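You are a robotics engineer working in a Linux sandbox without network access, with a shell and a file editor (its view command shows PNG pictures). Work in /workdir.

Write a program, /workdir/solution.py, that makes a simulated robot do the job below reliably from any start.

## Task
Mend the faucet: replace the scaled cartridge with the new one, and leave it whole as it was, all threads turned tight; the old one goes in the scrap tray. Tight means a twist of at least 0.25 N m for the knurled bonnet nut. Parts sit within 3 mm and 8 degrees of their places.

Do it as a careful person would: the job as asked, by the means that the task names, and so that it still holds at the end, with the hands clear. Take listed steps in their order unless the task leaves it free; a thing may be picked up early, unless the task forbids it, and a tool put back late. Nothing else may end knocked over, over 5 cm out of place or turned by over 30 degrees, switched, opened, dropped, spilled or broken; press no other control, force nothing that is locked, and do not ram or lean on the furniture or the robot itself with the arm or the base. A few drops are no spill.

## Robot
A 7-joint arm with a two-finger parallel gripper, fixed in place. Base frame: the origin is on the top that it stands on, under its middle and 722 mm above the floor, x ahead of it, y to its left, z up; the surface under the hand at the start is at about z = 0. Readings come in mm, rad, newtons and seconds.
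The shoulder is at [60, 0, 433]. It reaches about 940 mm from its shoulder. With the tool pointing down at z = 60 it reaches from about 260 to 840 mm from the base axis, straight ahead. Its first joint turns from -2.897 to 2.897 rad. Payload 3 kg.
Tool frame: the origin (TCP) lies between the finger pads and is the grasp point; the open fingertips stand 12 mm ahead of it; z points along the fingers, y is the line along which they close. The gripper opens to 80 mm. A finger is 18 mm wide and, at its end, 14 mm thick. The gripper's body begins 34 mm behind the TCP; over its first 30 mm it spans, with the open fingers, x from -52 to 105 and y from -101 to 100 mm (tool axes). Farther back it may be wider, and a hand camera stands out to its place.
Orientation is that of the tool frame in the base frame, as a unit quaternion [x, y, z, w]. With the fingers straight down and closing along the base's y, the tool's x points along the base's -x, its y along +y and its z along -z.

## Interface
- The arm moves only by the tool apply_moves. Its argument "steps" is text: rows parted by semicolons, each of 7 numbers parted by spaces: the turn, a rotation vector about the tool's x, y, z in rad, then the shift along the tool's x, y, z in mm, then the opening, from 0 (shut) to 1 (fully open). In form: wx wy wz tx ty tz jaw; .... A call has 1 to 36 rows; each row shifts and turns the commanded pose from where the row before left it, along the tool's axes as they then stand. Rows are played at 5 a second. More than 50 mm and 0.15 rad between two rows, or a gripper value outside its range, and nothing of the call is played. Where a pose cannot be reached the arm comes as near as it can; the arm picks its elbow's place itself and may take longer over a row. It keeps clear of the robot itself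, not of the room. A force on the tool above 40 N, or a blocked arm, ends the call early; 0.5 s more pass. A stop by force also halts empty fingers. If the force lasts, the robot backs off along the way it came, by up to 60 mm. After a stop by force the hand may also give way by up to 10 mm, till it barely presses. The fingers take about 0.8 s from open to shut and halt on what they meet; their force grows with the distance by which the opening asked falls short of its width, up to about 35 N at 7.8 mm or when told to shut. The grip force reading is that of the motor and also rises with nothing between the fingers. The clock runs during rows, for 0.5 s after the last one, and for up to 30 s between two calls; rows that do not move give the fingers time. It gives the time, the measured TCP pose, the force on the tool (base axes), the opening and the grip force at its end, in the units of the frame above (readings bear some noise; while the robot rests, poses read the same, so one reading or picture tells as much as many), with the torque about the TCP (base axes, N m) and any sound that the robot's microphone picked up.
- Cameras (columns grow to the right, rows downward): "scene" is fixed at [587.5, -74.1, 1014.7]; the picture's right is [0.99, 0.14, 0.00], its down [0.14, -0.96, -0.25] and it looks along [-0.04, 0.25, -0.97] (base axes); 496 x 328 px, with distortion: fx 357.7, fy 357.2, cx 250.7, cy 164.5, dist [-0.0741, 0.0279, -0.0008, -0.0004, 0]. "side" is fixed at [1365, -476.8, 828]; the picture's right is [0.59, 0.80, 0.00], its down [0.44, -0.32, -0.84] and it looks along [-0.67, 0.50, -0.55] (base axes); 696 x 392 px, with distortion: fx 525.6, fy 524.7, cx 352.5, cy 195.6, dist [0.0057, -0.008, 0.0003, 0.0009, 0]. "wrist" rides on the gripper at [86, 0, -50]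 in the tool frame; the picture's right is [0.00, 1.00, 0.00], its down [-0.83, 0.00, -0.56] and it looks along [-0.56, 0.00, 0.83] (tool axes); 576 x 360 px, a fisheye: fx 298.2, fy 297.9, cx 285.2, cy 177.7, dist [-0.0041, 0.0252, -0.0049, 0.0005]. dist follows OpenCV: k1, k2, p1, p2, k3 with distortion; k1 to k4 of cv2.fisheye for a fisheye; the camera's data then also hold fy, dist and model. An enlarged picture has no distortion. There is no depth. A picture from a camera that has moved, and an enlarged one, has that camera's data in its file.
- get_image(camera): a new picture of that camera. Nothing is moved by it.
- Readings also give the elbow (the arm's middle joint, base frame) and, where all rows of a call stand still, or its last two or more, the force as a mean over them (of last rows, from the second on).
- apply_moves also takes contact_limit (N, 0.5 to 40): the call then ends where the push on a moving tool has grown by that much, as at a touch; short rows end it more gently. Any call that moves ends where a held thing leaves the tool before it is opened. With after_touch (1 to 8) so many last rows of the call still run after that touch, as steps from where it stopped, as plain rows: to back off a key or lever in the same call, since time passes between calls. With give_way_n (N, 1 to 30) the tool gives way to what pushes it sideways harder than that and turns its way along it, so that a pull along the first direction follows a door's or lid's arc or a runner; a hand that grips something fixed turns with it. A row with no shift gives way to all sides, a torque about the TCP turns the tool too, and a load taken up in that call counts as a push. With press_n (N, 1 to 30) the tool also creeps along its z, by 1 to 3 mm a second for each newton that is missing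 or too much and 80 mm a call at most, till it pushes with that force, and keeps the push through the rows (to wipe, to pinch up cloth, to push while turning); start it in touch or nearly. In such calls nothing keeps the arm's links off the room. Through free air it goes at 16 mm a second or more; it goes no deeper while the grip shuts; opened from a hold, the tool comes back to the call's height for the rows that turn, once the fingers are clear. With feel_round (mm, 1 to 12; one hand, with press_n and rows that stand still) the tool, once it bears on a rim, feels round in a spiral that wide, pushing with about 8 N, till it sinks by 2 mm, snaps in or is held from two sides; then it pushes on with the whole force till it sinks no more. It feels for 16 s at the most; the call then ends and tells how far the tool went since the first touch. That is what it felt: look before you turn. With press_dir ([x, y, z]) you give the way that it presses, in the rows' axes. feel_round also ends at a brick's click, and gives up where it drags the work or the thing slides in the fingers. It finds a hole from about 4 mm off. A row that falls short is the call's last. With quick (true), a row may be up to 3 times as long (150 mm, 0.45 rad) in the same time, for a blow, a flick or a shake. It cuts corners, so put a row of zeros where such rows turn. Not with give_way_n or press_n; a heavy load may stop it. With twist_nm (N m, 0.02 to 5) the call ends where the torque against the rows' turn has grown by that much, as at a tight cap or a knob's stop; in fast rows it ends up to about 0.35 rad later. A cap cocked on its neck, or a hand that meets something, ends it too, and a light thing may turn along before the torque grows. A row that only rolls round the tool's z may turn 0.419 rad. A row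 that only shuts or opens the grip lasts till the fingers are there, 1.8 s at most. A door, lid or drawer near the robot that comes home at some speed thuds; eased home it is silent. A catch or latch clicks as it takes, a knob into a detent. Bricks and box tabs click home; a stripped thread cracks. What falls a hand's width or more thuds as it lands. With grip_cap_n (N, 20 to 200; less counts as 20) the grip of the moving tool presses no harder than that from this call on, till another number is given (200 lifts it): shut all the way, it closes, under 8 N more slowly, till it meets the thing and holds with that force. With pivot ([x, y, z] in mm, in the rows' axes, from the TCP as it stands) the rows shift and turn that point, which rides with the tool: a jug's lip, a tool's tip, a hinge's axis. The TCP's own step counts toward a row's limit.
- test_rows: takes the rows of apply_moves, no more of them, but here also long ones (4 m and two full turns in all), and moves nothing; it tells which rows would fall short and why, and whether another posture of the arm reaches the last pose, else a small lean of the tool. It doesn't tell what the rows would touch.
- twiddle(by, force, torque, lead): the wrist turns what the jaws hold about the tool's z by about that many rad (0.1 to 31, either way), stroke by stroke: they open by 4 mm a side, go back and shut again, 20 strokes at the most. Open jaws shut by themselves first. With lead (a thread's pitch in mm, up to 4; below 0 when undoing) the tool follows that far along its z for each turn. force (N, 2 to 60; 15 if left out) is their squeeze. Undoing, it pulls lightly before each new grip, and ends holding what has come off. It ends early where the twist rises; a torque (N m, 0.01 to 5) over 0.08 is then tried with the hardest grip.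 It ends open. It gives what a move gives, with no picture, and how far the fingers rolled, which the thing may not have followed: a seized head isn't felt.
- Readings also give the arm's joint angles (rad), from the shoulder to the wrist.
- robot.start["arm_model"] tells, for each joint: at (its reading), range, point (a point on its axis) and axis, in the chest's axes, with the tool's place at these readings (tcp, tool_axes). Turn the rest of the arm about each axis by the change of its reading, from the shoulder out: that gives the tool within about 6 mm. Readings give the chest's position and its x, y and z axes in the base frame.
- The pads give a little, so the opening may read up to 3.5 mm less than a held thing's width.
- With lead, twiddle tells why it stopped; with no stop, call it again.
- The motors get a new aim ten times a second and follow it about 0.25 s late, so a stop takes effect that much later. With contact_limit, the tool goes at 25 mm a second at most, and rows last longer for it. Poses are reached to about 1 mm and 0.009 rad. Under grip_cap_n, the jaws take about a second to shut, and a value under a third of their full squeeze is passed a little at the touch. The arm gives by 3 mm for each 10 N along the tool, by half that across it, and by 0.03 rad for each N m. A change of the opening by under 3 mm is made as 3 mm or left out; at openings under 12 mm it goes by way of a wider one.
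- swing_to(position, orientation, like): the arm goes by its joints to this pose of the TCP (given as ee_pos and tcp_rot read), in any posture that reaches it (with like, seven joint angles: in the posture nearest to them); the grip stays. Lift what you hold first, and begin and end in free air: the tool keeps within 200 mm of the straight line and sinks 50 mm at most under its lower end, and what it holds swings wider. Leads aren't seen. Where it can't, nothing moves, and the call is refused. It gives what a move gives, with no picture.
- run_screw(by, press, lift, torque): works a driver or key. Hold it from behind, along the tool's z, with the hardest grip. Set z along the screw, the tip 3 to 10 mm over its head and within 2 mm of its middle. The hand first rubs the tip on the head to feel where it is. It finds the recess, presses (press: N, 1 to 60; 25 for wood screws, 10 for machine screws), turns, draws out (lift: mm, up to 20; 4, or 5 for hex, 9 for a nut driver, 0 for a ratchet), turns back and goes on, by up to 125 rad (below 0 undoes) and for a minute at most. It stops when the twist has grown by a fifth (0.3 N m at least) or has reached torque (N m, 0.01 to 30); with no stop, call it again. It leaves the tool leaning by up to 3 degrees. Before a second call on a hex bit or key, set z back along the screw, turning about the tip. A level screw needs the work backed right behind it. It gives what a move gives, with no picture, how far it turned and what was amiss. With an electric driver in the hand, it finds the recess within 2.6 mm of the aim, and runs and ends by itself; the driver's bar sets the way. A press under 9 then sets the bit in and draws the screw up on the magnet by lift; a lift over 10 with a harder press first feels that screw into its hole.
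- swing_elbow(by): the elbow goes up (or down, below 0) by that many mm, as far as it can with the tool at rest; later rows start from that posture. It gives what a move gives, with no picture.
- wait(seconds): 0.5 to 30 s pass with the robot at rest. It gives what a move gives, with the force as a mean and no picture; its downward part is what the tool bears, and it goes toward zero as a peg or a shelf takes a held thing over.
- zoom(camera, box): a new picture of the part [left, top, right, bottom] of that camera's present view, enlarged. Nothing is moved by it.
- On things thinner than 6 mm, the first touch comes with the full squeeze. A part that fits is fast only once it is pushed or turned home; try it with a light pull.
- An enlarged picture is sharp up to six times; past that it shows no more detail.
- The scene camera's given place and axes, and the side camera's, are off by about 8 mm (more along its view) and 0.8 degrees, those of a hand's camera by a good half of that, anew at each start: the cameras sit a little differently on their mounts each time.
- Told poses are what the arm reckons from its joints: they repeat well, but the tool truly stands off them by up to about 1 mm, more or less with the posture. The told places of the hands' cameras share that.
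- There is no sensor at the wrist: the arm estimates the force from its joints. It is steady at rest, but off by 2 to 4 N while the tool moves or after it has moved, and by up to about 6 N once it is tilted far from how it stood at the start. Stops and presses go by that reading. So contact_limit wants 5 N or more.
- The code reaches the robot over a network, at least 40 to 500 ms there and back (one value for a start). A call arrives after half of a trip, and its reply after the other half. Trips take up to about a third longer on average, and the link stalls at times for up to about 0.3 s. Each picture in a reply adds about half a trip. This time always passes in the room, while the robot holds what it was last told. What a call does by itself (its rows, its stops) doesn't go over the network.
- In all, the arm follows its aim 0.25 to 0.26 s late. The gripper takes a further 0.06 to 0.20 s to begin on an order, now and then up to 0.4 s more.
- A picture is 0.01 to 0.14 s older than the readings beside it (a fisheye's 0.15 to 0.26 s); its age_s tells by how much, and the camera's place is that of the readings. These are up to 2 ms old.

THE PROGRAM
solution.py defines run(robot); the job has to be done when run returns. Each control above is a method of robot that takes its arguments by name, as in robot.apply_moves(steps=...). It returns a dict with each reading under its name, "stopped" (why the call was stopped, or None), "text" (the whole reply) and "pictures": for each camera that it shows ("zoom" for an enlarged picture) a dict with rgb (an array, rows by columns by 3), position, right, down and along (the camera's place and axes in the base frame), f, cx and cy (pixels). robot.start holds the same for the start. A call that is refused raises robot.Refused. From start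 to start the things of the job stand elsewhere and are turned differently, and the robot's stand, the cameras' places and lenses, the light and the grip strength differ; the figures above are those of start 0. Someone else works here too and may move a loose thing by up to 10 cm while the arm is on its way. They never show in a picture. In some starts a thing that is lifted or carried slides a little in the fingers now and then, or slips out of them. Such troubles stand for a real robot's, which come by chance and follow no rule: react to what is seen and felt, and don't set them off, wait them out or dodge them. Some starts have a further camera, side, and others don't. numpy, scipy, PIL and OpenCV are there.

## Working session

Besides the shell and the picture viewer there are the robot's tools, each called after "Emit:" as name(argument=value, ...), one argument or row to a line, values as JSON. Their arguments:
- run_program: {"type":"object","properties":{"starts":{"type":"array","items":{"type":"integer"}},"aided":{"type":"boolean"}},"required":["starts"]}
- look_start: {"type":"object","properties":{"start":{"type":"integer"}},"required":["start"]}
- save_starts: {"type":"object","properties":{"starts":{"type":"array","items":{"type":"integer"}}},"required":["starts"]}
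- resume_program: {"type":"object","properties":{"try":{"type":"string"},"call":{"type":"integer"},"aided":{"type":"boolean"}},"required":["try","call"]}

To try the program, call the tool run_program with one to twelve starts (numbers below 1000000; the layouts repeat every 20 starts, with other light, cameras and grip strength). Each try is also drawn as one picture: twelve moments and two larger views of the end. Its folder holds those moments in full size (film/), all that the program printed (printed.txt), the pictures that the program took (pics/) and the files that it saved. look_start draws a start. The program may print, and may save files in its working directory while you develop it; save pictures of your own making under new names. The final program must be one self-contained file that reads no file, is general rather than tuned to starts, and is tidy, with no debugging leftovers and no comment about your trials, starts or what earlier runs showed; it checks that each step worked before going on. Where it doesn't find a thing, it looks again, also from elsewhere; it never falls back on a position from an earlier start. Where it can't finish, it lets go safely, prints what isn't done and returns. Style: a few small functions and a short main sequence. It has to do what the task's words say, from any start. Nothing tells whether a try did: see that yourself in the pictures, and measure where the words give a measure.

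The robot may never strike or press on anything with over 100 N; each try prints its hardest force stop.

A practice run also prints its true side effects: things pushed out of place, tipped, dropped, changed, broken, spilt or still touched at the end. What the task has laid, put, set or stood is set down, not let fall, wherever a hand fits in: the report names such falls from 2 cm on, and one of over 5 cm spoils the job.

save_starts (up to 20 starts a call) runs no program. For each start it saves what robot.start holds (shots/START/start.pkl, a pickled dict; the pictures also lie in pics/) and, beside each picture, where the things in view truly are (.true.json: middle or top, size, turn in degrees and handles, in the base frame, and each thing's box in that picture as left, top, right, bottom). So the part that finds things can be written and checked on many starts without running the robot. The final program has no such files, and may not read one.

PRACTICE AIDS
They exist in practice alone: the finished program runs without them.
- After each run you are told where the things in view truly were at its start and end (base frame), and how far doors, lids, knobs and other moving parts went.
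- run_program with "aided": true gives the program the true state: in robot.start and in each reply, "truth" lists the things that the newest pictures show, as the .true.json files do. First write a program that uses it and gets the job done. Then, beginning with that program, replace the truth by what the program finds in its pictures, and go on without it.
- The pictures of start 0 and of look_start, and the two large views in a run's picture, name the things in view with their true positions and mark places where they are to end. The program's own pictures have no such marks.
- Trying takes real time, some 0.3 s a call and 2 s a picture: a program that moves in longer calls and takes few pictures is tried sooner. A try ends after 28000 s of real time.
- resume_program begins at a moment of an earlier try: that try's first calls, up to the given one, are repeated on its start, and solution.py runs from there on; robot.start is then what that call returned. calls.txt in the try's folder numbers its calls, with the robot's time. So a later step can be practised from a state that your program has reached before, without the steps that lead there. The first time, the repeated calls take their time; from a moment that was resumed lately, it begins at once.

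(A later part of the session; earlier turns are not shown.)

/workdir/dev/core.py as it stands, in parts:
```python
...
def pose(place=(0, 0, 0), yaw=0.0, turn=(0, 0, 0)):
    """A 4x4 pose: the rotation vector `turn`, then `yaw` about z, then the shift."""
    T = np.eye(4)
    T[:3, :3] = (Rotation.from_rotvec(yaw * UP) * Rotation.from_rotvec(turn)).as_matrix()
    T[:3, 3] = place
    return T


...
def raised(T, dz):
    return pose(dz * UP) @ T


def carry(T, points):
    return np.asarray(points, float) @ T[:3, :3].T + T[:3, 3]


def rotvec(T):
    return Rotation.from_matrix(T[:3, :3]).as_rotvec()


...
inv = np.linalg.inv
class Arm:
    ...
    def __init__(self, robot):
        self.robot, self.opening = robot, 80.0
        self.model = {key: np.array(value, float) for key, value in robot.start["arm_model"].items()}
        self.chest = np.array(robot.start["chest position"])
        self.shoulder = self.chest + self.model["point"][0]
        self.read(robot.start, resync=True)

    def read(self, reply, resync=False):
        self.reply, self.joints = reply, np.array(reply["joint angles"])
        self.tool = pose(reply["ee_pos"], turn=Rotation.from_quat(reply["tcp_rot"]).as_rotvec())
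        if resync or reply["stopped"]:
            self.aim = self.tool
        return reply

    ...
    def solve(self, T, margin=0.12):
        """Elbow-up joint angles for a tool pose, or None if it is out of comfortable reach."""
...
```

```bash
cd /workdir
cat > dev/shapes.py <<'E'
class Solid:
    """A convex body: its face planes, and points along its edges with the two faces that meet there."""

    def __init__(self, corners, spacing=2.5):
        hull = ConvexHull(corners)
        self.corners = hull.points
        self.planes = np.unique(hull.equations.round(5), axis=0)
        face, corner = np.nonzero(hull.neighbors > np.arange(len(hull.neighbors))[:, None])
        normals = hull.equations[np.c_[face, hull.neighbors[face, corner]], :3]
        start, end = (hull.points[hull.simplices[face, (corner + k) % 3]] for k in (1, 2))
        bend, length = (normals[:, 0] * normals[:, 1]).sum(1), np.linalg.norm(end - start, axis=1)
        count = np.where(bend < 0.9999, np.ceil(length / spacing), 0).astype(int)
        edge = np.repeat(np.arange(len(count)), count)
        share = np.concatenate([(np.arange(n) + 0.5) / max(n, 1) for n in count])
        self.points = start[edge] + share[:, None] * (end - start)[edge]
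        self.tangents, self.normals = ((end - start) / length[:, None])[edge], normals[edge]
        self.sharp = bend[edge] < 0.6

    def outline(self, eye):
        """Which edge points show as a contour or a sharp edge from `eye`."""
        facing = np.einsum("nkd,nd->nk", self.normals, eye - self.points) > 0
        return (facing[:, 0] != facing[:, 1]) | (facing[:, 0] & self.sharp)

    def hides(self, points, eye):
        here, there = (p @ self.planes[:, :3].T + self.planes[:, 3] + 0.02 for p in (points, eye))
        crossing = here / np.where(here == there, 1e-9, here - there)
        enter = np.where(here > there, crossing, 0).max(1)
        return np.maximum(enter, 0) < np.where(here > there, 1, np.where(here > 0, 0, crossing)).min(1)

    def gap(self, points):
        return (points @ self.planes[:, :3].T + self.planes[:, 3]).max(-1)


def box(x, y, z, spacing=2.5):
    return Solid([(a, b, c) for a in x for b in y for c in z], spacing)


def lathe(*profile, sides=36, at=(0, 0)):
    """A turned body from (radius, height) pairs."""
    angles = np.arange(sides) * 2 * np.pi / sides
    return Solid([(at[0] + r * np.cos(a), at[1] + r * np.sin(a), z) for r, z in profile for a in angles])


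def disc(radius, z, at=(0, 0), sides=24):
    """A round mark or mouth on a face."""
    return lathe((radius, z - 0.05), (radius, z + 0.05), sides=sides, at=at)


class Picture:
    """A camera picture with the means to project points of the base frame into it."""

    def __init__(self, data, mount=np.eye(4)):
        self.data, self.rgb, self.told = data, data["rgb"], np.eye(4)
        self.told[:3] = np.column_stack([data[key] for key in ("right", "down", "along", "position")])
        self.pose = self.told @ mount
        self.tone = np.sqrt(self.rgb.astype(np.float32) + 8)

    def project(self, points, camera=None):
        d, camera = self.data, self.pose if camera is None else camera
        local = (points - camera[:3, 3]) @ camera[:3, :3]
        x, y = np.moveaxis(local[..., :2] / np.maximum(local[..., 2:], 1e-3), -1, 0)
        r = np.hypot(x, y) + 1e-9
        if d.get("model") == "fisheye":
            angle = np.arctan(r)
            scale = angle * np.polyval([*d["dist"][::-1], 1], angle ** 2) / r
        elif d.get("model") == "radial":
            scale = np.polyval([d["dist"][1], d["dist"][0], 1], np.minimum(r, 1.1) ** 2)
        else:
            scale = 1
        return np.stack([d["f"] * x * scale + d["cx"], d.get("fy", d["f"]) * y * scale + d["cy"]], -1)

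    def shows(self, pixels, margin=2):
        return ((pixels >= margin) & (pixels < np.array(self.rgb.shape[1::-1]) - margin)).all(-1)

    def scale(self, point):
        """Pixels for each millimetre at a point."""
        return self.data["f"] / max((point - self.pose[:3, 3]) @ self.pose[:3, 2], 20)


def sample(image, pixels):
    return cv2.remap(image, pixels.astype(np.float32), None, cv2.INTER_LINEAR, borderMode=cv2.BORDER_REPLICATE)


def visible_edges(shape, T, picture, screens=()):
    """Edge points of a shape (in its own frame) that the picture shows, their pixels and normals there."""
    eye = carry(inv(T), picture.pose[:3, 3])
    drawn = [solid.outline(eye) for solid in shape]
    points = np.concatenate([solid.points[d] for solid, d in zip(shape, drawn)])
    tangents = np.concatenate([solid.tangents[d] for solid, d in zip(shape, drawn)])
    seen = picture.shows(picture.project(carry(T, points)), 4)
    for solids, place in ((shape, T), *screens):
        for solid in solids:
            seen[seen] = ~solid.hides(carry(inv(place) @ T, points[seen]), carry(inv(place), picture.pose[:3, 3]))
    points, tangents = points[seen], tangents[seen]
    pixels = picture.project(carry(T, points))
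    along = picture.project(carry(T, points + 0.1 * tangents)) - pixels
    return points, pixels, along[:, ::-1] * (1, -1) / (np.linalg.norm(along, axis=1, keepdims=True) + 1e-9)


def nearest_edges(picture, pixels, normals, reach):
    """How far along each normal (px) the picture has an edge within `reach`, and how clear it is (0 to 1)."""
    step = max(reach / 8, 0.5)
    across, along = np.arange(-10, 11) * step, np.arange(-2, 3) * max(step, 1.2)
    grid = (pixels[:, None, None] + across[:, None, None] * normals[:, None, None]
            + along[:, None] * (normals[:, ::-1] * (1, -1))[:, None, None])
    tone = sample(picture.tone, grid.reshape(len(pixels), -1, 2)).reshape(*grid.shape[:3], 3).mean(2)
    jump = np.linalg.norm(tone[:, 2:] - tone[:, :-2], axis=2) / min(step, 1.5)
    before, here, after = jump[:, :-2], jump[:, 1:-1], jump[:, 2:]
    clear = np.where((here >= before) & (here >= after), here ** 2 / (here ** 2 + 0.6 ** 2), 0)
    best = np.arange(len(pixels)), np.argmax(clear * np.exp(-(across[2:-2] / (8 * step)) ** 2), axis=1)
    shift = 0.5 * (after - before)[best] / np.maximum((2 * here - before - after)[best], 1e-6)
    return across[2:-2][best[1]] + step * np.clip(shift, -0.5, 0.5), clear[best]


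def nudged(T, x):
    return T @ pose(x[:3], turn=x[3:])


def fit(shape, start, pictures, spread, screens=(), reaches=(4, 3, 2, 1.2, 0.8, 0.8)):
    """The pose near `start` (within about `spread`, in its own axes) that lays a shape on the pictures'
    edges, and the share of its outline that the pictures bear out."""
    x, quality = np.zeros(6), 0.0
    steps = np.array([0.1] * 3 + [0.002] * 3)
    for reach in reaches:
        T, slopes, misses, weights = nudged(start, x), [], [], []
        for picture in pictures:
            points, pixels, normals = visible_edges(shape, T, picture, screens)
            if len(points):
                scale = picture.scale(T[:3, 3])
                miss, clear = nearest_edges(picture, pixels, normals, reach * scale)
                moved = np.array([picture.project(carry(nudged(start, x + d), points)) for d in np.diag(steps)])
                slopes.append(((moved - pixels) * normals).sum(2).T / steps / scale)
                misses.append(miss / scale)
                weights.append(clear)
        if sum(map(len, misses)) < 20:
            return start, 0.0
        J, miss, clear = np.concatenate(slopes), np.concatenate(misses), np.concatenate(weights)
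        change, prior = np.zeros(6), 1 / np.square(spread)
        for _ in range(5):
            w = clear / (1 + ((miss - J @ change) / (0.35 * reach)) ** 2) ** 2 / (0.5 + reach / 2) ** 2
            change = np.linalg.solve((J.T * w) @ J + np.diag(prior), (J.T * w) @ miss - prior * x)
        x, quality = x + change, np.mean(clear * np.exp(-((miss - J @ change) / 0.6) ** 2))
    return nudged(start, x), quality
E
cat > dev/models.py <<'E'
CARTRIDGE = [lathe((17.5, 0), (17.5, 32)), lathe((11.5, 32), (11.5, 45), (10.5, 46)),
             box((-4.5, 4.5), (-4.5, 4.5), (46, 64)), box((-3, 3), (-20.5, -17), (16, 30))]
NUT = [lathe((27, 0), (27, 19), sides=12), disc(12.3, 19), disc(20.5, 0)]
LEVER = [lathe((22, 0), (22, 25.5), (21.3, 27.2), (19.5, 28)),
         Solid([(x, y, z + dz) for x in (-9, 9) for y, z in ((-19, 19), (-88, 28)) for dz in (0, 8)]),
         disc(3, 28, (-5, -7), 12), disc(3, 28, (5, -7), 12)]
PLATE = [box((-85, 85), (-116.5, 53.5), (0, 14), 6)] + [disc(4, 14.3, (x, y), 12) for x in (-70, 70) for y in (38.5, -101.5)]
BODY = [lathe((30, 14), (30, 19)), lathe((26, 19), (26, 82)), box((-14, 14), (-110, -22), (45, 62))]
COLLAR = [lathe((20.5, 82), (20.5, 94)), disc(18.2, 94)]
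E
cat > dev/u2.py <<'E'
import json,glob,sys,pickle,time
sys.path.insert(0,'/workdir/dev')
from scipy.spatial import ConvexHull
exec(open('/workdir/dev/core.py').read()); exec(open('/workdir/dev/shapes.py').read()); exec(open('/workdir/dev/models.py').read())
rad=np.radians
def load(f,mount=np.eye(4)):
    c=json.load(open(f[:-4]+'.json')); c['rgb']=cv2.imread(f)[...,::-1].copy(); return Picture(c,mount)
def overlay(p,items,screens=(),k=1):
    im=cv2.resize(p.rgb[...,::-1],None,fx=k,fy=k)
    for sh,T in items:
        _,px,_=visible_edges(sh,T,p,screens)
        for u in px: cv2.circle(im,tuple(np.round(((u+.5)*k-.5)*8).astype(int)),9,(0,255,0),-1,cv2.LINE_AA,3)
    return im
def sheet(ims,cols,w=None,out='/workdir/dev/m.png'):
    if w: ims=[cv2.resize(i,(w,int(w*ims[0].shape[0]/ims[0].shape[1])),interpolation=cv2.INTER_AREA) for i in ims]
    ims=list(ims)
    while len(ims)%cols: ims.append(ims[0]*0)
    cv2.imwrite(out,np.vstack([np.hstack(ims[i:i+cols]) for i in range(0,len(ims),cols)]))
def show(T): return np.round(T[:3,3],2).tolist(), np.round(np.degrees(rotvec(T)),2).tolist()
E
cat > dev/t.py <<'E'
from u2 import *
x=np.load('dev/he0.npy'); M=pose(x[:3],turn=x[3:]); F=pose([530,165,0])
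z4=sorted(glob.glob('runs/004_start0/pics/*zoom.png')); z5=sorted(glob.glob('runs/005_start0/pics/*zoom.png')); z7=sorted(glob.glob('runs/007_start0/pics/*zoom.png'))
free=[5,5,5,.1,.1,.1]; ims=[]
p=load(z4[0],M); t=time.time(); T,q=fit(PLATE,F,[p],free,[(BODY,F)]); print(show(T),q,time.time()-t); ims.append(overlay(p,[(PLATE+BODY,T),(LEVER,raised(T,111)),(NUT,raised(T,83))]))
ps=[load(f,M) for f in z4[-7:]]; T,q=fit(CARTRIDGE,pose([348,300,0],rad(-127)),ps,free); print(show(T),q); ims.append(overlay(ps[5],[(CARTRIDGE,T)]))
p=load(z5[2],M); T,q=fit(LEVER,pose([400,20,0]),[p],[5,5,.5,.01,.01,.1]); print(show(T),q); ims.append(overlay(p,[(LEVER,T)]))
p=load(z7[-5],M); T,q=fit(NUT,pose([561,-20,0],rad(137)),[p],[5,5,.5,.01,.01,.1]); print(show(T),q); ims.append(overlay(p,[(NUT,T)]))
p=load(z7[-4],M); T,q=fit(CARTRIDGE,raised(F,66),[p],[5,5,.5,.01,.01,.1],[(BODY+COLLAR[:1],F)]); print(show(T),q); ims.append(overlay(p,[(CARTRIDGE+BODY+COLLAR,T@pose([0,0,0]))][:0]+[(CARTRIDGE,T),(BODY+COLLAR,raised(T,-66))]))
p=load(z7[-1],M); T,q=fit(BODY[:2]+COLLAR,F,[p],[5,5,.5,.01,.01,.01]); print(show(T),q); ims.append(overlay(p,[(BODY+COLLAR,T)]))
sheet(ims,3)
E
python3 dev/t.py
```

```text
([532.46, 164.67, -3.86], [0.2, 0.8, -0.02]) 0.542178221067171 0.017507314682006836
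([349.57, 299.13, 0.01], [-0.23, 1.41, -127.86]) 0.5152735234356141
([400.38, 19.77, 0.02], [-0.13, -0.05, -0.5]) 0.5194699493103658
([560.7, -20.7, -0.12], [0.04, -0.04, 136.88]) 0.6520664121957697
([530.21, 162.87, 65.89], [-0.04, 0.15, -0.77]) 0.691076817267528
([530.71, 163.81, -0.21], [-0.03, -0.48, 0.03]) 0.7309602496360559
```

View /workdir/dev/m.png

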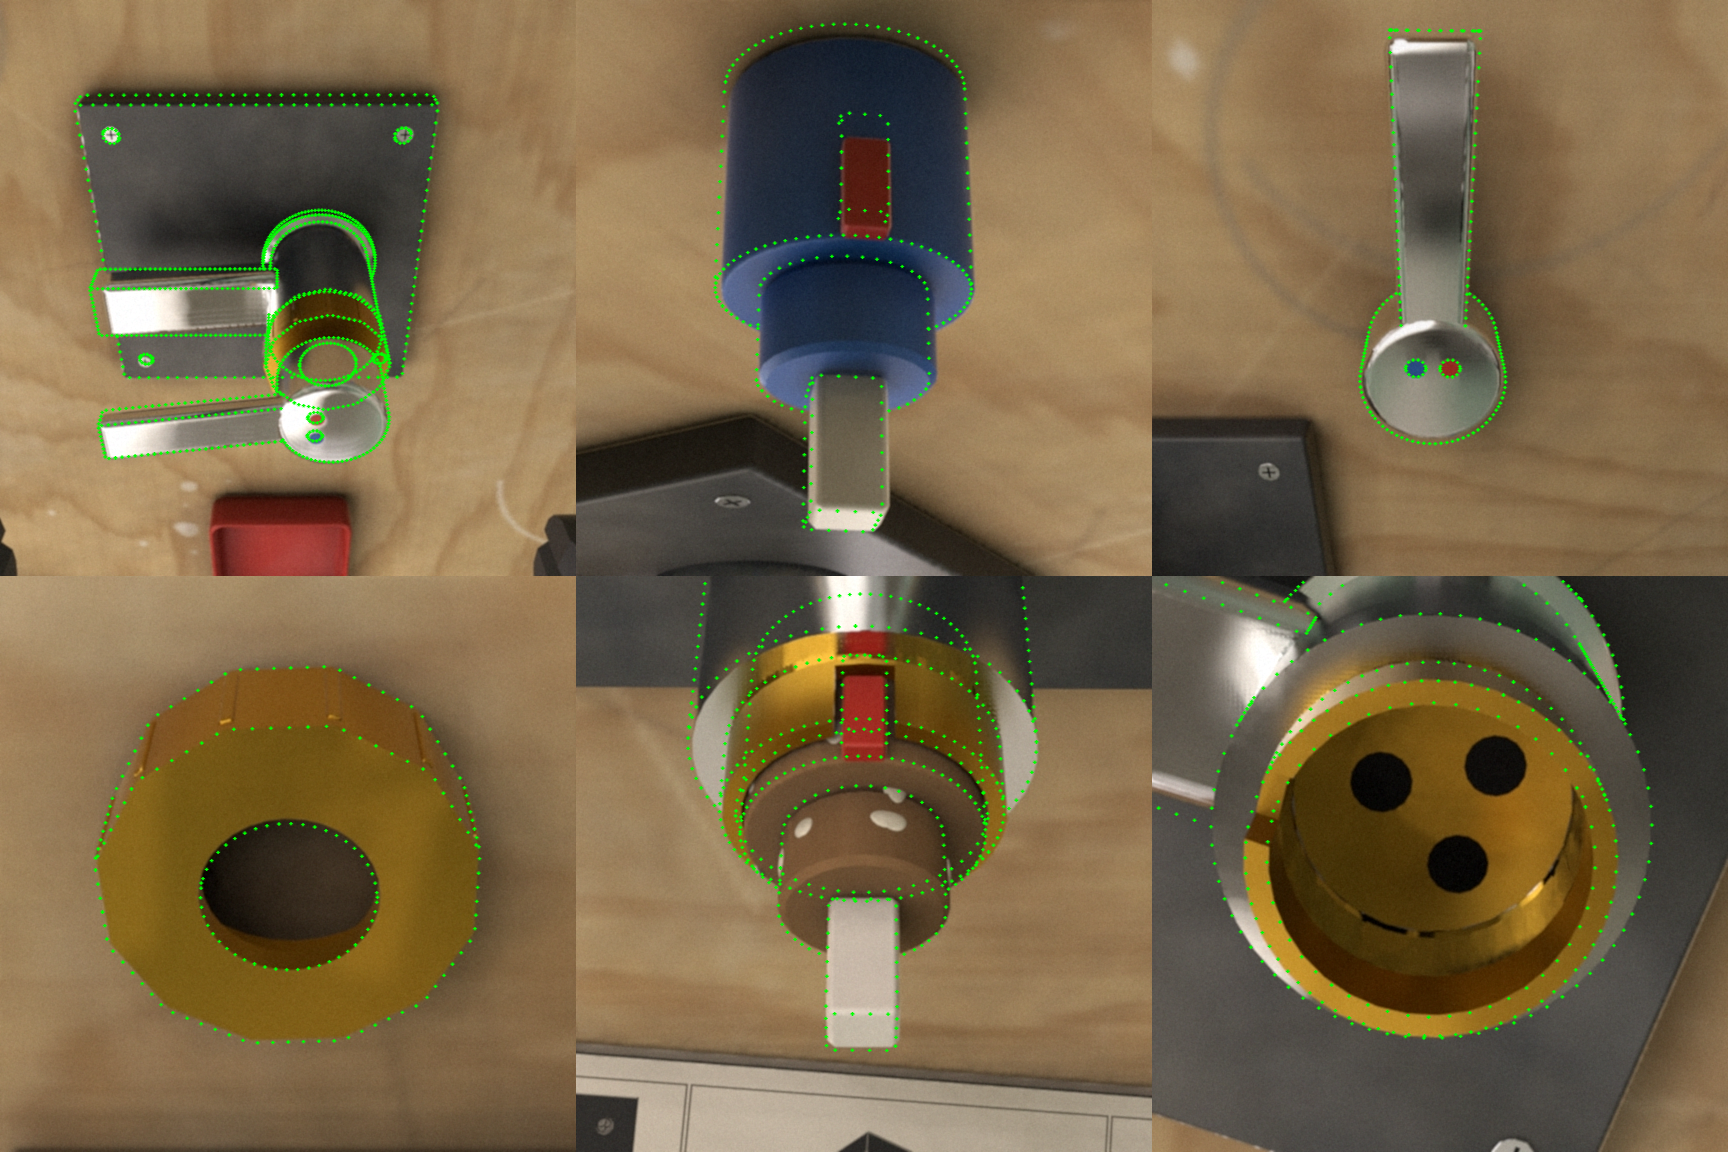

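```bash
cd /workdir; ls; ls dev; cat dev/core.py
```

```text
dev
pics
runs
shots
solution.py
start0
ba0.py
core.py
he0.npy
lib0.py
lib1.py
m.png
models.py
mont.py
o0.png
o1.png
o2.png
o3.png
o4.png
o5.png
o6.png
o7.png
ov.py
ov_scene.png
ov_side.png
ov_wrist.png
shapes.py
t.py
u2.py
util.py
import cv2
import numpy as np
from scipy.optimize import least_squares
from scipy.spatial.transform import Rotation

UP = np.array([0.0, 0.0, 1.0])


class Trouble(Exception):
    """A step could not be done."""


def pose(place=(0, 0, 0), yaw=0.0, turn=(0, 0, 0)):
    """A 4x4 pose: the rotation vector `turn`, then `yaw` about z, then the shift."""
    T = np.eye(4)
    T[:3, :3] = (Rotation.from_rotvec(yaw * UP) * Rotation.from_rotvec(turn)).as_matrix()
    T[:3, 3] = place
    return T


def hand_pose(place, heading, lean=0.0):
    """Fingers down, the camera's side toward `heading`; `lean` tips the fingers that way too."""
    return pose(place, heading, (np.pi, 0, 0)) @ pose(turn=(0, lean, 0))


def raised(T, dz):
    return pose(dz * UP) @ T


def carry(T, points):
    return np.asarray(points, float) @ T[:3, :3].T + T[:3, 3]


def rotvec(T):
    return Rotation.from_matrix(T[:3, :3]).as_rotvec()


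def heading_of(T):
    return np.arctan2(T[1, 1], T[0, 1]) + np.pi / 2


def yaw_of(T):
    return np.arctan2(T[1, 0] - T[0, 1], T[0, 0] + T[1, 1])


def wrap(angle):
    return (angle + np.pi) % (2 * np.pi) - np.pi


inv = np.linalg.inv


class Arm:
    """Moves the tool to absolute poses and keeps the newest readings."""

    def __init__(self, robot):
        self.robot, self.opening = robot, 80.0
        self.model = {key: np.array(value, float) for key, value in robot.start["arm_model"].items()}
        self.chest = np.array(robot.start["chest position"])
        self.shoulder = self.chest + self.model["point"][0]
        self.read(robot.start, resync=True)

    def read(self, reply, resync=False):
        self.reply, self.joints = reply, np.array(reply["joint angles"])
        self.tool = pose(reply["ee_pos"], turn=Rotation.from_quat(reply["tcp_rot"]).as_rotvec())
        if resync or reply["stopped"]:
            self.aim = self.tool
        return reply

    def azimuth(self, T):
        return np.arctan2(*(T[:2, 3] - self.shoulder[:2])[::-1])

    def solve(self, T, margin=0.12):
        """Elbow-up joint angles for a tool pose, or None if it is out of comfortable reach."""
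        m, azimuth = self.model, self.azimuth(T)
        low, high = m["range"].T
        middle = (low[6] + high[6]) / 2
        q = np.array([azimuth, 0.5, 0, 2.0, 0, 0.6, middle + wrap(azimuth + np.pi - heading_of(T) - middle)])
        ease = np.array([1, 1, 0.4, 1, 1, 1, 1])
        for _ in range(30):
            turns = Rotation.from_rotvec(m["axis"] * (q - m["at"])[:, None]).as_matrix()
            R, t, axes, points = np.eye(3), self.chest, [], []
            for turn, axis, point in zip(turns, m["axis"], m["point"]):
                axes.append(R @ axis)
                points.append(R @ point + t)
                R, t = R @ turn, t + R @ (point - turn @ point)
            tcp = R @ m["tcp"] + t
            error = np.r_[(T[:3, 3] - tcp) / 300, rotvec(T[:3, :3] @ m["tool_axes"] @ R.T)]
            if np.abs(error).max() < 0.003:
                return q
            J = np.c_[np.cross(axes, tcp - points) / 300, axes].T * ease
            step = ease * (J.T @ np.linalg.solve(J @ J.T + 0.002 * np.eye(6), error))
            q = np.clip(q + step / max(1, np.abs(step).max() / 0.5), low + margin, high - margin)
        return None

    def rows(self, start, goal, step):
        """Rows along the straight line, rolling the way round that the last joint allows."""
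        roll = wrap(heading_of(goal) - heading_of(start))
        q = self.solve(goal) if abs(roll) > 0.3 or np.linalg.norm((goal - start)[:2, 3]) > 60 else None
        if q is not None:
            needed = wrap(self.azimuth(goal) - self.azimuth(start)) - (q[6] - self.joints[6])
            roll = needed + wrap(roll - needed)
        rest, shift = rotvec(inv(pose(yaw=roll) @ start) @ goal), (goal - start)[:3, 3]
        count = int(max(np.linalg.norm(shift) / step, (abs(roll) + np.linalg.norm(rest)) / 0.14)) + 1
        way = [pose(start[:3, 3] + s * shift, s * roll, rotvec(start)) @ pose(turn=s * rest)
               for s in np.linspace(0, 1, count + 1)]
        return [[*rotvec(d), *d[:3, 3]] for d in (inv(a) @ b for a, b in zip(way, way[1:]))]

    def play(self, rows, **options):
        """Plays rows; tells whether they ran to their end."""
        for first in range(0, len(rows), 36):
            steps = ";".join(" ".join(f"{v:.5f}" for v in (*row, self.opening / 80)) for row in rows[first:first + 36])
            if self.read(self.robot.apply_moves(steps=steps, **options))["stopped"]:
                return False
        return True

    def move(self, goal, step=35, still=0, **options):
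        rows, self.aim = self.rows(self.aim, goal, step), goal
        return self.play(rows + [[0] * 6] * still, **options)

    def settle(self):
        """Takes out what the servo left of the way to the aim."""
        for _ in range(3):
            error = inv(self.tool) @ self.aim
            if np.linalg.norm(error[:3, 3]) < 0.35 and np.linalg.norm(rotvec(error)) < 0.005:
                break
            self.play(self.rows(self.tool, self.aim, 35))

    def grip(self, opening):
        self.opening = opening
        self.play([[0] * 6] * 2)
        return self.reply["width"]
```

```bash
cd /workdir; cat dev/shapes.py; cat dev/models.py; cat dev/u2.py; cat dev/mont.py; cat solution.py | head -120
```

```text
class Solid:
    """A convex body: its face planes, and points along its edges with the two faces that meet there."""

    def __init__(self, corners, spacing=2.5):
        hull = ConvexHull(corners)
        self.corners = hull.points
        self.planes = np.unique(hull.equations.round(5), axis=0)
        face, corner = np.nonzero(hull.neighbors > np.arange(len(hull.neighbors))[:, None])
        normals = hull.equations[np.c_[face, hull.neighbors[face, corner]], :3]
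        start, end = (hull.points[hull.simplices[face, (corner + k) % 3]] for k in (1, 2))
        bend, length = (normals[:, 0] * normals[:, 1]).sum(1), np.linalg.norm(end - start, axis=1)
        count = np.where(bend < 0.9999, np.ceil(length / spacing), 0).astype(int)
        edge = np.repeat(np.arange(len(count)), count)
        share = np.concatenate([(np.arange(n) + 0.5) / max(n, 1) for n in count])
        self.points = start[edge] + share[:, None] * (end - start)[edge]
        self.tangents, self.normals = ((end - start) / length[:, None])[edge], normals[edge]
        self.sharp = bend[edge] < 0.6

    def outline(self, eye):
        """Which edge points show as a contour or a sharp edge from `eye`."""
        facing = np.einsum("nkd,nd->nk", self.normals, eye - self.points) > 0
        return (facing[:, 0] != facing[:, 1]) | (facing[:, 0] & self.sharp)

    def hides(self, points, eye):
        here, there = (p @ self.planes[:, :3].T + self.planes[:, 3] + 0.02 for p in (points, eye))
        crossing = here / np.where(here == there, 1e-9, here - there)
        enter = np.where(here > there, crossing, 0).max(1)
        return np.maximum(enter, 0) < np.where(here > there, 1, np.where(here > 0, 0, crossing)).min(1)

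    def gap(self, points):
        return (points @ self.planes[:, :3].T + self.planes[:, 3]).max(-1)


def box(x, y, z, spacing=2.5):
    return Solid([(a, b, c) for a in x for b in y for c in z], spacing)


def lathe(*profile, sides=36, at=(0, 0)):
    """A turned body from (radius, height) pairs."""
    angles = np.arange(sides) * 2 * np.pi / sides
    return Solid([(at[0] + r * np.cos(a), at[1] + r * np.sin(a), z) for r, z in profile for a in angles])


def disc(radius, z, at=(0, 0), sides=24):
    """A round mark or mouth on a face."""
    return lathe((radius, z - 0.05), (radius, z + 0.05), sides=sides, at=at)


class Picture:
    """A camera picture with the means to project points of the base frame into it."""

    def __init__(self, data, mount=np.eye(4)):
        self.data, self.rgb, self.told = data, data["rgb"], np.eye(4)
        self.told[:3] = np.column_stack([data[key] for key in ("right", "down", "along", "position")])
        self.pose = self.told @ mount
        self.tone = np.sqrt(self.rgb.astype(np.float32) + 8)

    def project(self, points, camera=None):
        d, camera = self.data, self.pose if camera is None else camera
        local = (points - camera[:3, 3]) @ camera[:3, :3]
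        x, y = np.moveaxis(local[..., :2] / np.maximum(local[..., 2:], 1e-3), -1, 0)
        r = np.hypot(x, y) + 1e-9
        if d.get("model") == "fisheye":
            angle = np.arctan(r)
            scale = angle * np.polyval([*d["dist"][::-1], 1], angle ** 2) / r
        elif d.get("model") == "radial":
            scale = np.polyval([d["dist"][1], d["dist"][0], 1], np.minimum(r, 1.1) ** 2)
        else:
            scale = 1
        return np.stack([d["f"] * x * scale + d["cx"], d.get("fy", d["f"]) * y * scale + d["cy"]], -1)

    def shows(self, pixels, margin=2):
        return ((pixels >= margin) & (pixels < np.array(self.rgb.shape[1::-1]) - margin)).all(-1)

    def scale(self, point):
        """Pixels for each millimetre at a point."""
        return self.data["f"] / max((point - self.pose[:3, 3]) @ self.pose[:3, 2], 20)


def sample(image, pixels):
    return cv2.remap(image, pixels.astype(np.float32), None, cv2.INTER_LINEAR, borderMode=cv2.BORDER_REPLICATE)


def visible_edges(shape, T, picture, screens=()):
    """Edge points of a shape (in its own frame) that the picture shows, their pixels and normals there."""
    eye = carry(inv(T), picture.pose[:3, 3])
    drawn = [solid.outline(eye) for solid in shape]
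    points = np.concatenate([solid.points[d] for solid, d in zip(shape, drawn)])
    tangents = np.concatenate([solid.tangents[d] for solid, d in zip(shape, drawn)])
    seen = picture.shows(picture.project(carry(T, points)), 4)
    for solids, place in ((shape, T), *screens):
        for solid in solids:
            seen[seen] = ~solid.hides(carry(inv(place) @ T, points[seen]), carry(inv(place), picture.pose[:3, 3]))
    points, tangents = points[seen], tangents[seen]
    pixels = picture.project(carry(T, points))
    along = picture.project(carry(T, points + 0.1 * tangents)) - pixels
    return points, pixels, along[:, ::-1] * (1, -1) / (np.linalg.norm(along, axis=1, keepdims=True) + 1e-9)


def nearest_edges(picture, pixels, normals, reach):
    """How far along each normal (px) the picture has an edge within `reach`, and how clear it is (0 to 1)."""
    step = max(reach / 8, 0.5)
    across, along = np.arange(-10, 11) * step, np.arange(-2, 3) * max(step, 1.2)
    grid = (pixels[:, None, None] + across[:, None, None] * normals[:, None, None]
            + along[:, None] * (normals[:, ::-1] * (1, -1))[:, None, None])
    tone = sample(picture.tone, grid.reshape(len(pixels), -1, 2)).reshape(*grid.shape[:3], 3).mean(2)
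    jump = np.linalg.norm(tone[:, 2:] - tone[:, :-2], axis=2) / min(step, 1.5)
    before, here, after = jump[:, :-2], jump[:, 1:-1], jump[:, 2:]
    clear = np.where((here >= before) & (here >= after), here ** 2 / (here ** 2 + 0.6 ** 2), 0)
    best = np.arange(len(pixels)), np.argmax(clear * np.exp(-(across[2:-2] / (8 * step)) ** 2), axis=1)
    shift = 0.5 * (after - before)[best] / np.maximum((2 * here - before - after)[best], 1e-6)
    return across[2:-2][best[1]] + step * np.clip(shift, -0.5, 0.5), clear[best]


def nudged(T, x):
    return T @ pose(x[:3], turn=x[3:])


def fit(shape, start, pictures, spread, screens=(), reaches=(4, 3, 2, 1.2, 0.8, 0.8)):
    """The pose near `start` (within about `spread`, in its own axes) that lays a shape on the pictures'
    edges, and the share of its outline that the pictures bear out."""
    x, quality = np.zeros(6), 0.0
    steps = np.array([0.1] * 3 + [0.002] * 3)
    for reach in reaches:
        T, slopes, misses, weights = nudged(start, x), [], [], []
        for picture in pictures:
            points, pixels, normals = visible_edges(shape, T, picture, screens)
            if len(points):
                scale = picture.scale(T[:3, 3])
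                miss, clear = nearest_edges(picture, pixels, normals, reach * scale)
                moved = np.array([picture.project(carry(nudged(start, x + d), points)) for d in np.diag(steps)])
                slopes.append(((moved - pixels) * normals).sum(2).T / steps / scale)
                misses.append(miss / scale)
                weights.append(clear)
        if sum(map(len, misses)) < 20:
            return start, 0.0
        J, miss, clear = np.concatenate(slopes), np.concatenate(misses), np.concatenate(weights)
        change, prior = np.zeros(6), 1 / np.square(spread)
        for _ in range(5):
            w = clear / (1 + ((miss - J @ change) / (0.35 * reach)) ** 2) ** 2 / (0.5 + reach / 2) ** 2
            change = np.linalg.solve((J.T * w) @ J + np.diag(prior), (J.T * w) @ miss - prior * x)
        x, quality = x + change, np.mean(clear * np.exp(-((miss - J @ change) / 0.6) ** 2))
    return nudged(start, x), quality
CARTRIDGE = [lathe((17.5, 0), (17.5, 32)), lathe((11.5, 32), (11.5, 45), (10.5, 46)),
             box((-4.5, 4.5), (-4.5, 4.5), (46, 64)), box((-3, 3), (-20.5, -17), (16, 30))]
NUT = [lathe((27, 0), (27, 19), sides=12), disc(12.3, 19), disc(20.5, 0)]
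LEVER = [lathe((22, 0), (22, 25.5), (21.3, 27.2), (19.5, 28)),
         Solid([(x, y, z + dz) for x in (-9, 9) for y, z in ((-19, 19), (-88, 28)) for dz in (0, 8)]),
         disc(3, 28, (-5, -7), 12), disc(3, 28, (5, -7), 12)]
PLATE = [box((-85, 85), (-116.5, 53.5), (0, 14), 6)] + [disc(4, 14.3, (x, y), 12) for x in (-70, 70) for y in (38.5, -101.5)]
BODY = [lathe((30, 14), (30, 19)), lathe((26, 19), (26, 82)), box((-14, 14), (-110, -22), (45, 62))]
COLLAR = [lathe((20.5, 82), (20.5, 94)), disc(18.2, 94)]
import json,glob,sys,pickle,time
sys.path.insert(0,'/workdir/dev')
from scipy.spatial import ConvexHull
exec(open('/workdir/dev/core.py').read()); exec(open('/workdir/dev/shapes.py').read()); exec(open('/workdir/dev/models.py').read())
rad=np.radians
def load(f,mount=np.eye(4)):
    c=json.load(open(f[:-4]+'.json')); c['rgb']=cv2.imread(f)[...,::-1].copy(); return Picture(c,mount)
def overlay(p,items,screens=(),k=1):
    im=cv2.resize(p.rgb[...,::-1],None,fx=k,fy=k)
    for sh,T in items:
        _,px,_=visible_edges(sh,T,p,screens)
        for u in px: cv2.circle(im,tuple(np.round(((u+.5)*k-.5)*8).astype(int)),9,(0,255,0),-1,cv2.LINE_AA,3)
    return im
def sheet(ims,cols,w=None,out='/workdir/dev/m.png'):
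    if w: ims=[cv2.resize(i,(w,int(w*ims[0].shape[0]/ims[0].shape[1])),interpolation=cv2.INTER_AREA) for i in ims]
    ims=list(ims)
    while len(ims)%cols: ims.append(ims[0]*0)
    cv2.imwrite(out,np.vstack([np.hstack(ims[i:i+cols]) for i in range(0,len(ims),cols)]))
def show(T): return np.round(T[:3,3],2).tolist(), np.round(np.degrees(rotvec(T)),2).tolist()
import sys,cv2,numpy as np,os
def mont(files,out,cols=3,w=640,h=None):
    ims=[cv2.imread(f) for f in files]
    h=h or int(max(i.shape[0]/i.shape[1] for i in ims)*w)
    o=[]
    for f,i in zip(files,ims):
        s=min(w/i.shape[1],h/i.shape[0]); i=cv2.resize(i,None,fx=s,fy=s,interpolation=cv2.INTER_CUBIC if s>1 else cv2.INTER_AREA)
        c=np.zeros((h,w,3),np.uint8); c[:min(h,i.shape[0]),:min(w,i.shape[1])]=i[:h,:w]
        cv2.putText(c,'/'.join(f.split('/')[-3::2])[:-4],(4,16),0,0.5,(0,255,255),1); o.append(c)
    while len(o)%cols: o.append(o[0]*0)
    cv2.imwrite(out,np.vstack([np.hstack(o[i:i+cols]) for i in range(0,len(o),cols)]))
if __name__=='__main__':
    mont(sys.argv[3:],'/workdir/dev/m.png',int(sys.argv[1]),int(sys.argv[2]))
import cv2
import numpy as np
from scipy.optimize import least_squares
from scipy.spatial.transform import Rotation

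UP = np.array([0.0, 0.0, 1.0])


class Trouble(Exception):
    """A step could not be done."""


def pose(place=(0, 0, 0), yaw=0.0, turn=(0, 0, 0)):
    """A 4x4 pose: the rotation vector `turn`, then `yaw` about z, then the shift."""
    T = np.eye(4)
    T[:3, :3] = (Rotation.from_rotvec(yaw * UP) * Rotation.from_rotvec(turn)).as_matrix()
    T[:3, 3] = place
    return T


def hand_pose(place, heading, lean=0.0):
    """Fingers down, the camera's side toward `heading`; `lean` tips the fingers that way too."""
    return pose(place, heading, (np.pi, 0, 0)) @ pose(turn=(0, lean, 0))


def raised(T, dz):
    return pose(dz * UP) @ T


def carry(T, points):
    return np.asarray(points, float) @ T[:3, :3].T + T[:3, 3]


def rotvec(T):
    return Rotation.from_matrix(T[:3, :3]).as_rotvec()


def heading_of(T):
    return np.arctan2(T[1, 1], T[0, 1]) + np.pi / 2


def yaw_of(T):
    return np.arctan2(T[1, 0] - T[0, 1], T[0, 0] + T[1, 1])


def wrap(angle):
    return (angle + np.pi) % (2 * np.pi) - np.pi


inv = np.linalg.inv


class Arm:
    """Moves the tool to absolute poses and keeps the newest readings."""

    def __init__(self, robot):
        self.robot, self.opening = robot, 80.0
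        self.model = {key: np.array(value, float) for key, value in robot.start["arm_model"].items()}
        self.chest = np.array(robot.start["chest position"])
        self.shoulder = self.chest + self.model["point"][0]
        self.read(robot.start, resync=True)

    def read(self, reply, resync=False):
        self.reply, self.joints = reply, np.array(reply["joint angles"])
        self.tool = pose(reply["ee_pos"], turn=Rotation.from_quat(reply["tcp_rot"]).as_rotvec())
        if resync or reply["stopped"]:
            self.aim = self.tool
        return reply

    def azimuth(self, T):
        return np.arctan2(*(T[:2, 3] - self.shoulder[:2])[::-1])

    def solve(self, T, margin=0.12):
        """Elbow-up joint angles for a tool pose, or None if it is out of comfortable reach."""
        m, azimuth = self.model, self.azimuth(T)
        low, high = m["range"].T
        middle = (low[6] + high[6]) / 2
        q = np.array([azimuth, 0.5, 0, 2.0, 0, 0.6, middle + wrap(azimuth + np.pi - heading_of(T) - middle)])
        ease = np.array([1, 1, 0.4, 1, 1, 1, 1])
        for _ in range(30):
            turns = Rotation.from_rotvec(m["axis"] * (q - m["at"])[:, None]).as_matrix()
            R, t, axes, points = np.eye(3), self.chest, [], []
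            for turn, axis, point in zip(turns, m["axis"], m["point"]):
                axes.append(R @ axis)
                points.append(R @ point + t)
                R, t = R @ turn, t + R @ (point - turn @ point)
            tcp = R @ m["tcp"] + t
            error = np.r_[(T[:3, 3] - tcp) / 300, rotvec(T[:3, :3] @ m["tool_axes"] @ R.T)]
            if np.abs(error).max() < 0.003:
                return q
            J = np.c_[np.cross(axes, tcp - points) / 300, axes].T * ease
            step = ease * (J.T @ np.linalg.solve(J @ J.T + 0.002 * np.eye(6), error))
            q = np.clip(q + step / max(1, np.abs(step).max() / 0.5), low + margin, high - margin)
        return None

    def rows(self, start, goal, step):
        """Rows along the straight line, rolling the way round that the last joint allows."""
        roll = wrap(heading_of(goal) - heading_of(start))
        q = self.solve(goal) if abs(roll) > 0.3 or np.linalg.norm((goal - start)[:2, 3]) > 60 else None
        if q is not None:
            needed = wrap(self.azimuth(goal) - self.azimuth(start)) - (q[6] - self.joints[6])
            roll = needed + wrap(roll - needed)
        rest, shift = rotvec(inv(pose(yaw=roll) @ start) @ goal), (goal - start)[:3, 3]
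        count = int(max(np.linalg.norm(shift) / step, (abs(roll) + np.linalg.norm(rest)) / 0.14)) + 1
        way = [pose(start[:3, 3] + s * shift, s * roll, rotvec(start)) @ pose(turn=s * rest)
               for s in np.linspace(0, 1, count + 1)]
        return [[*rotvec(d), *d[:3, 3]] for d in (inv(a) @ b for a, b in zip(way, way[1:]))]

    def play(self, rows, **options):
        """Plays rows; tells whether they ran to their end."""
        for first in range(0, len(rows), 36):
            steps = ";".join(" ".join(f"{v:.5f}" for v in (*row, self.opening / 80)) for row in rows[first:first + 36])
            if self.read(self.robot.apply_moves(steps=steps, **options))["stopped"]:
                return False
        return True

    def move(self, goal, step=35, still=0, **options):
        rows, self.aim = self.rows(self.aim, goal, step), goal
        return self.play(rows + [[0] * 6] * still, **options)
```

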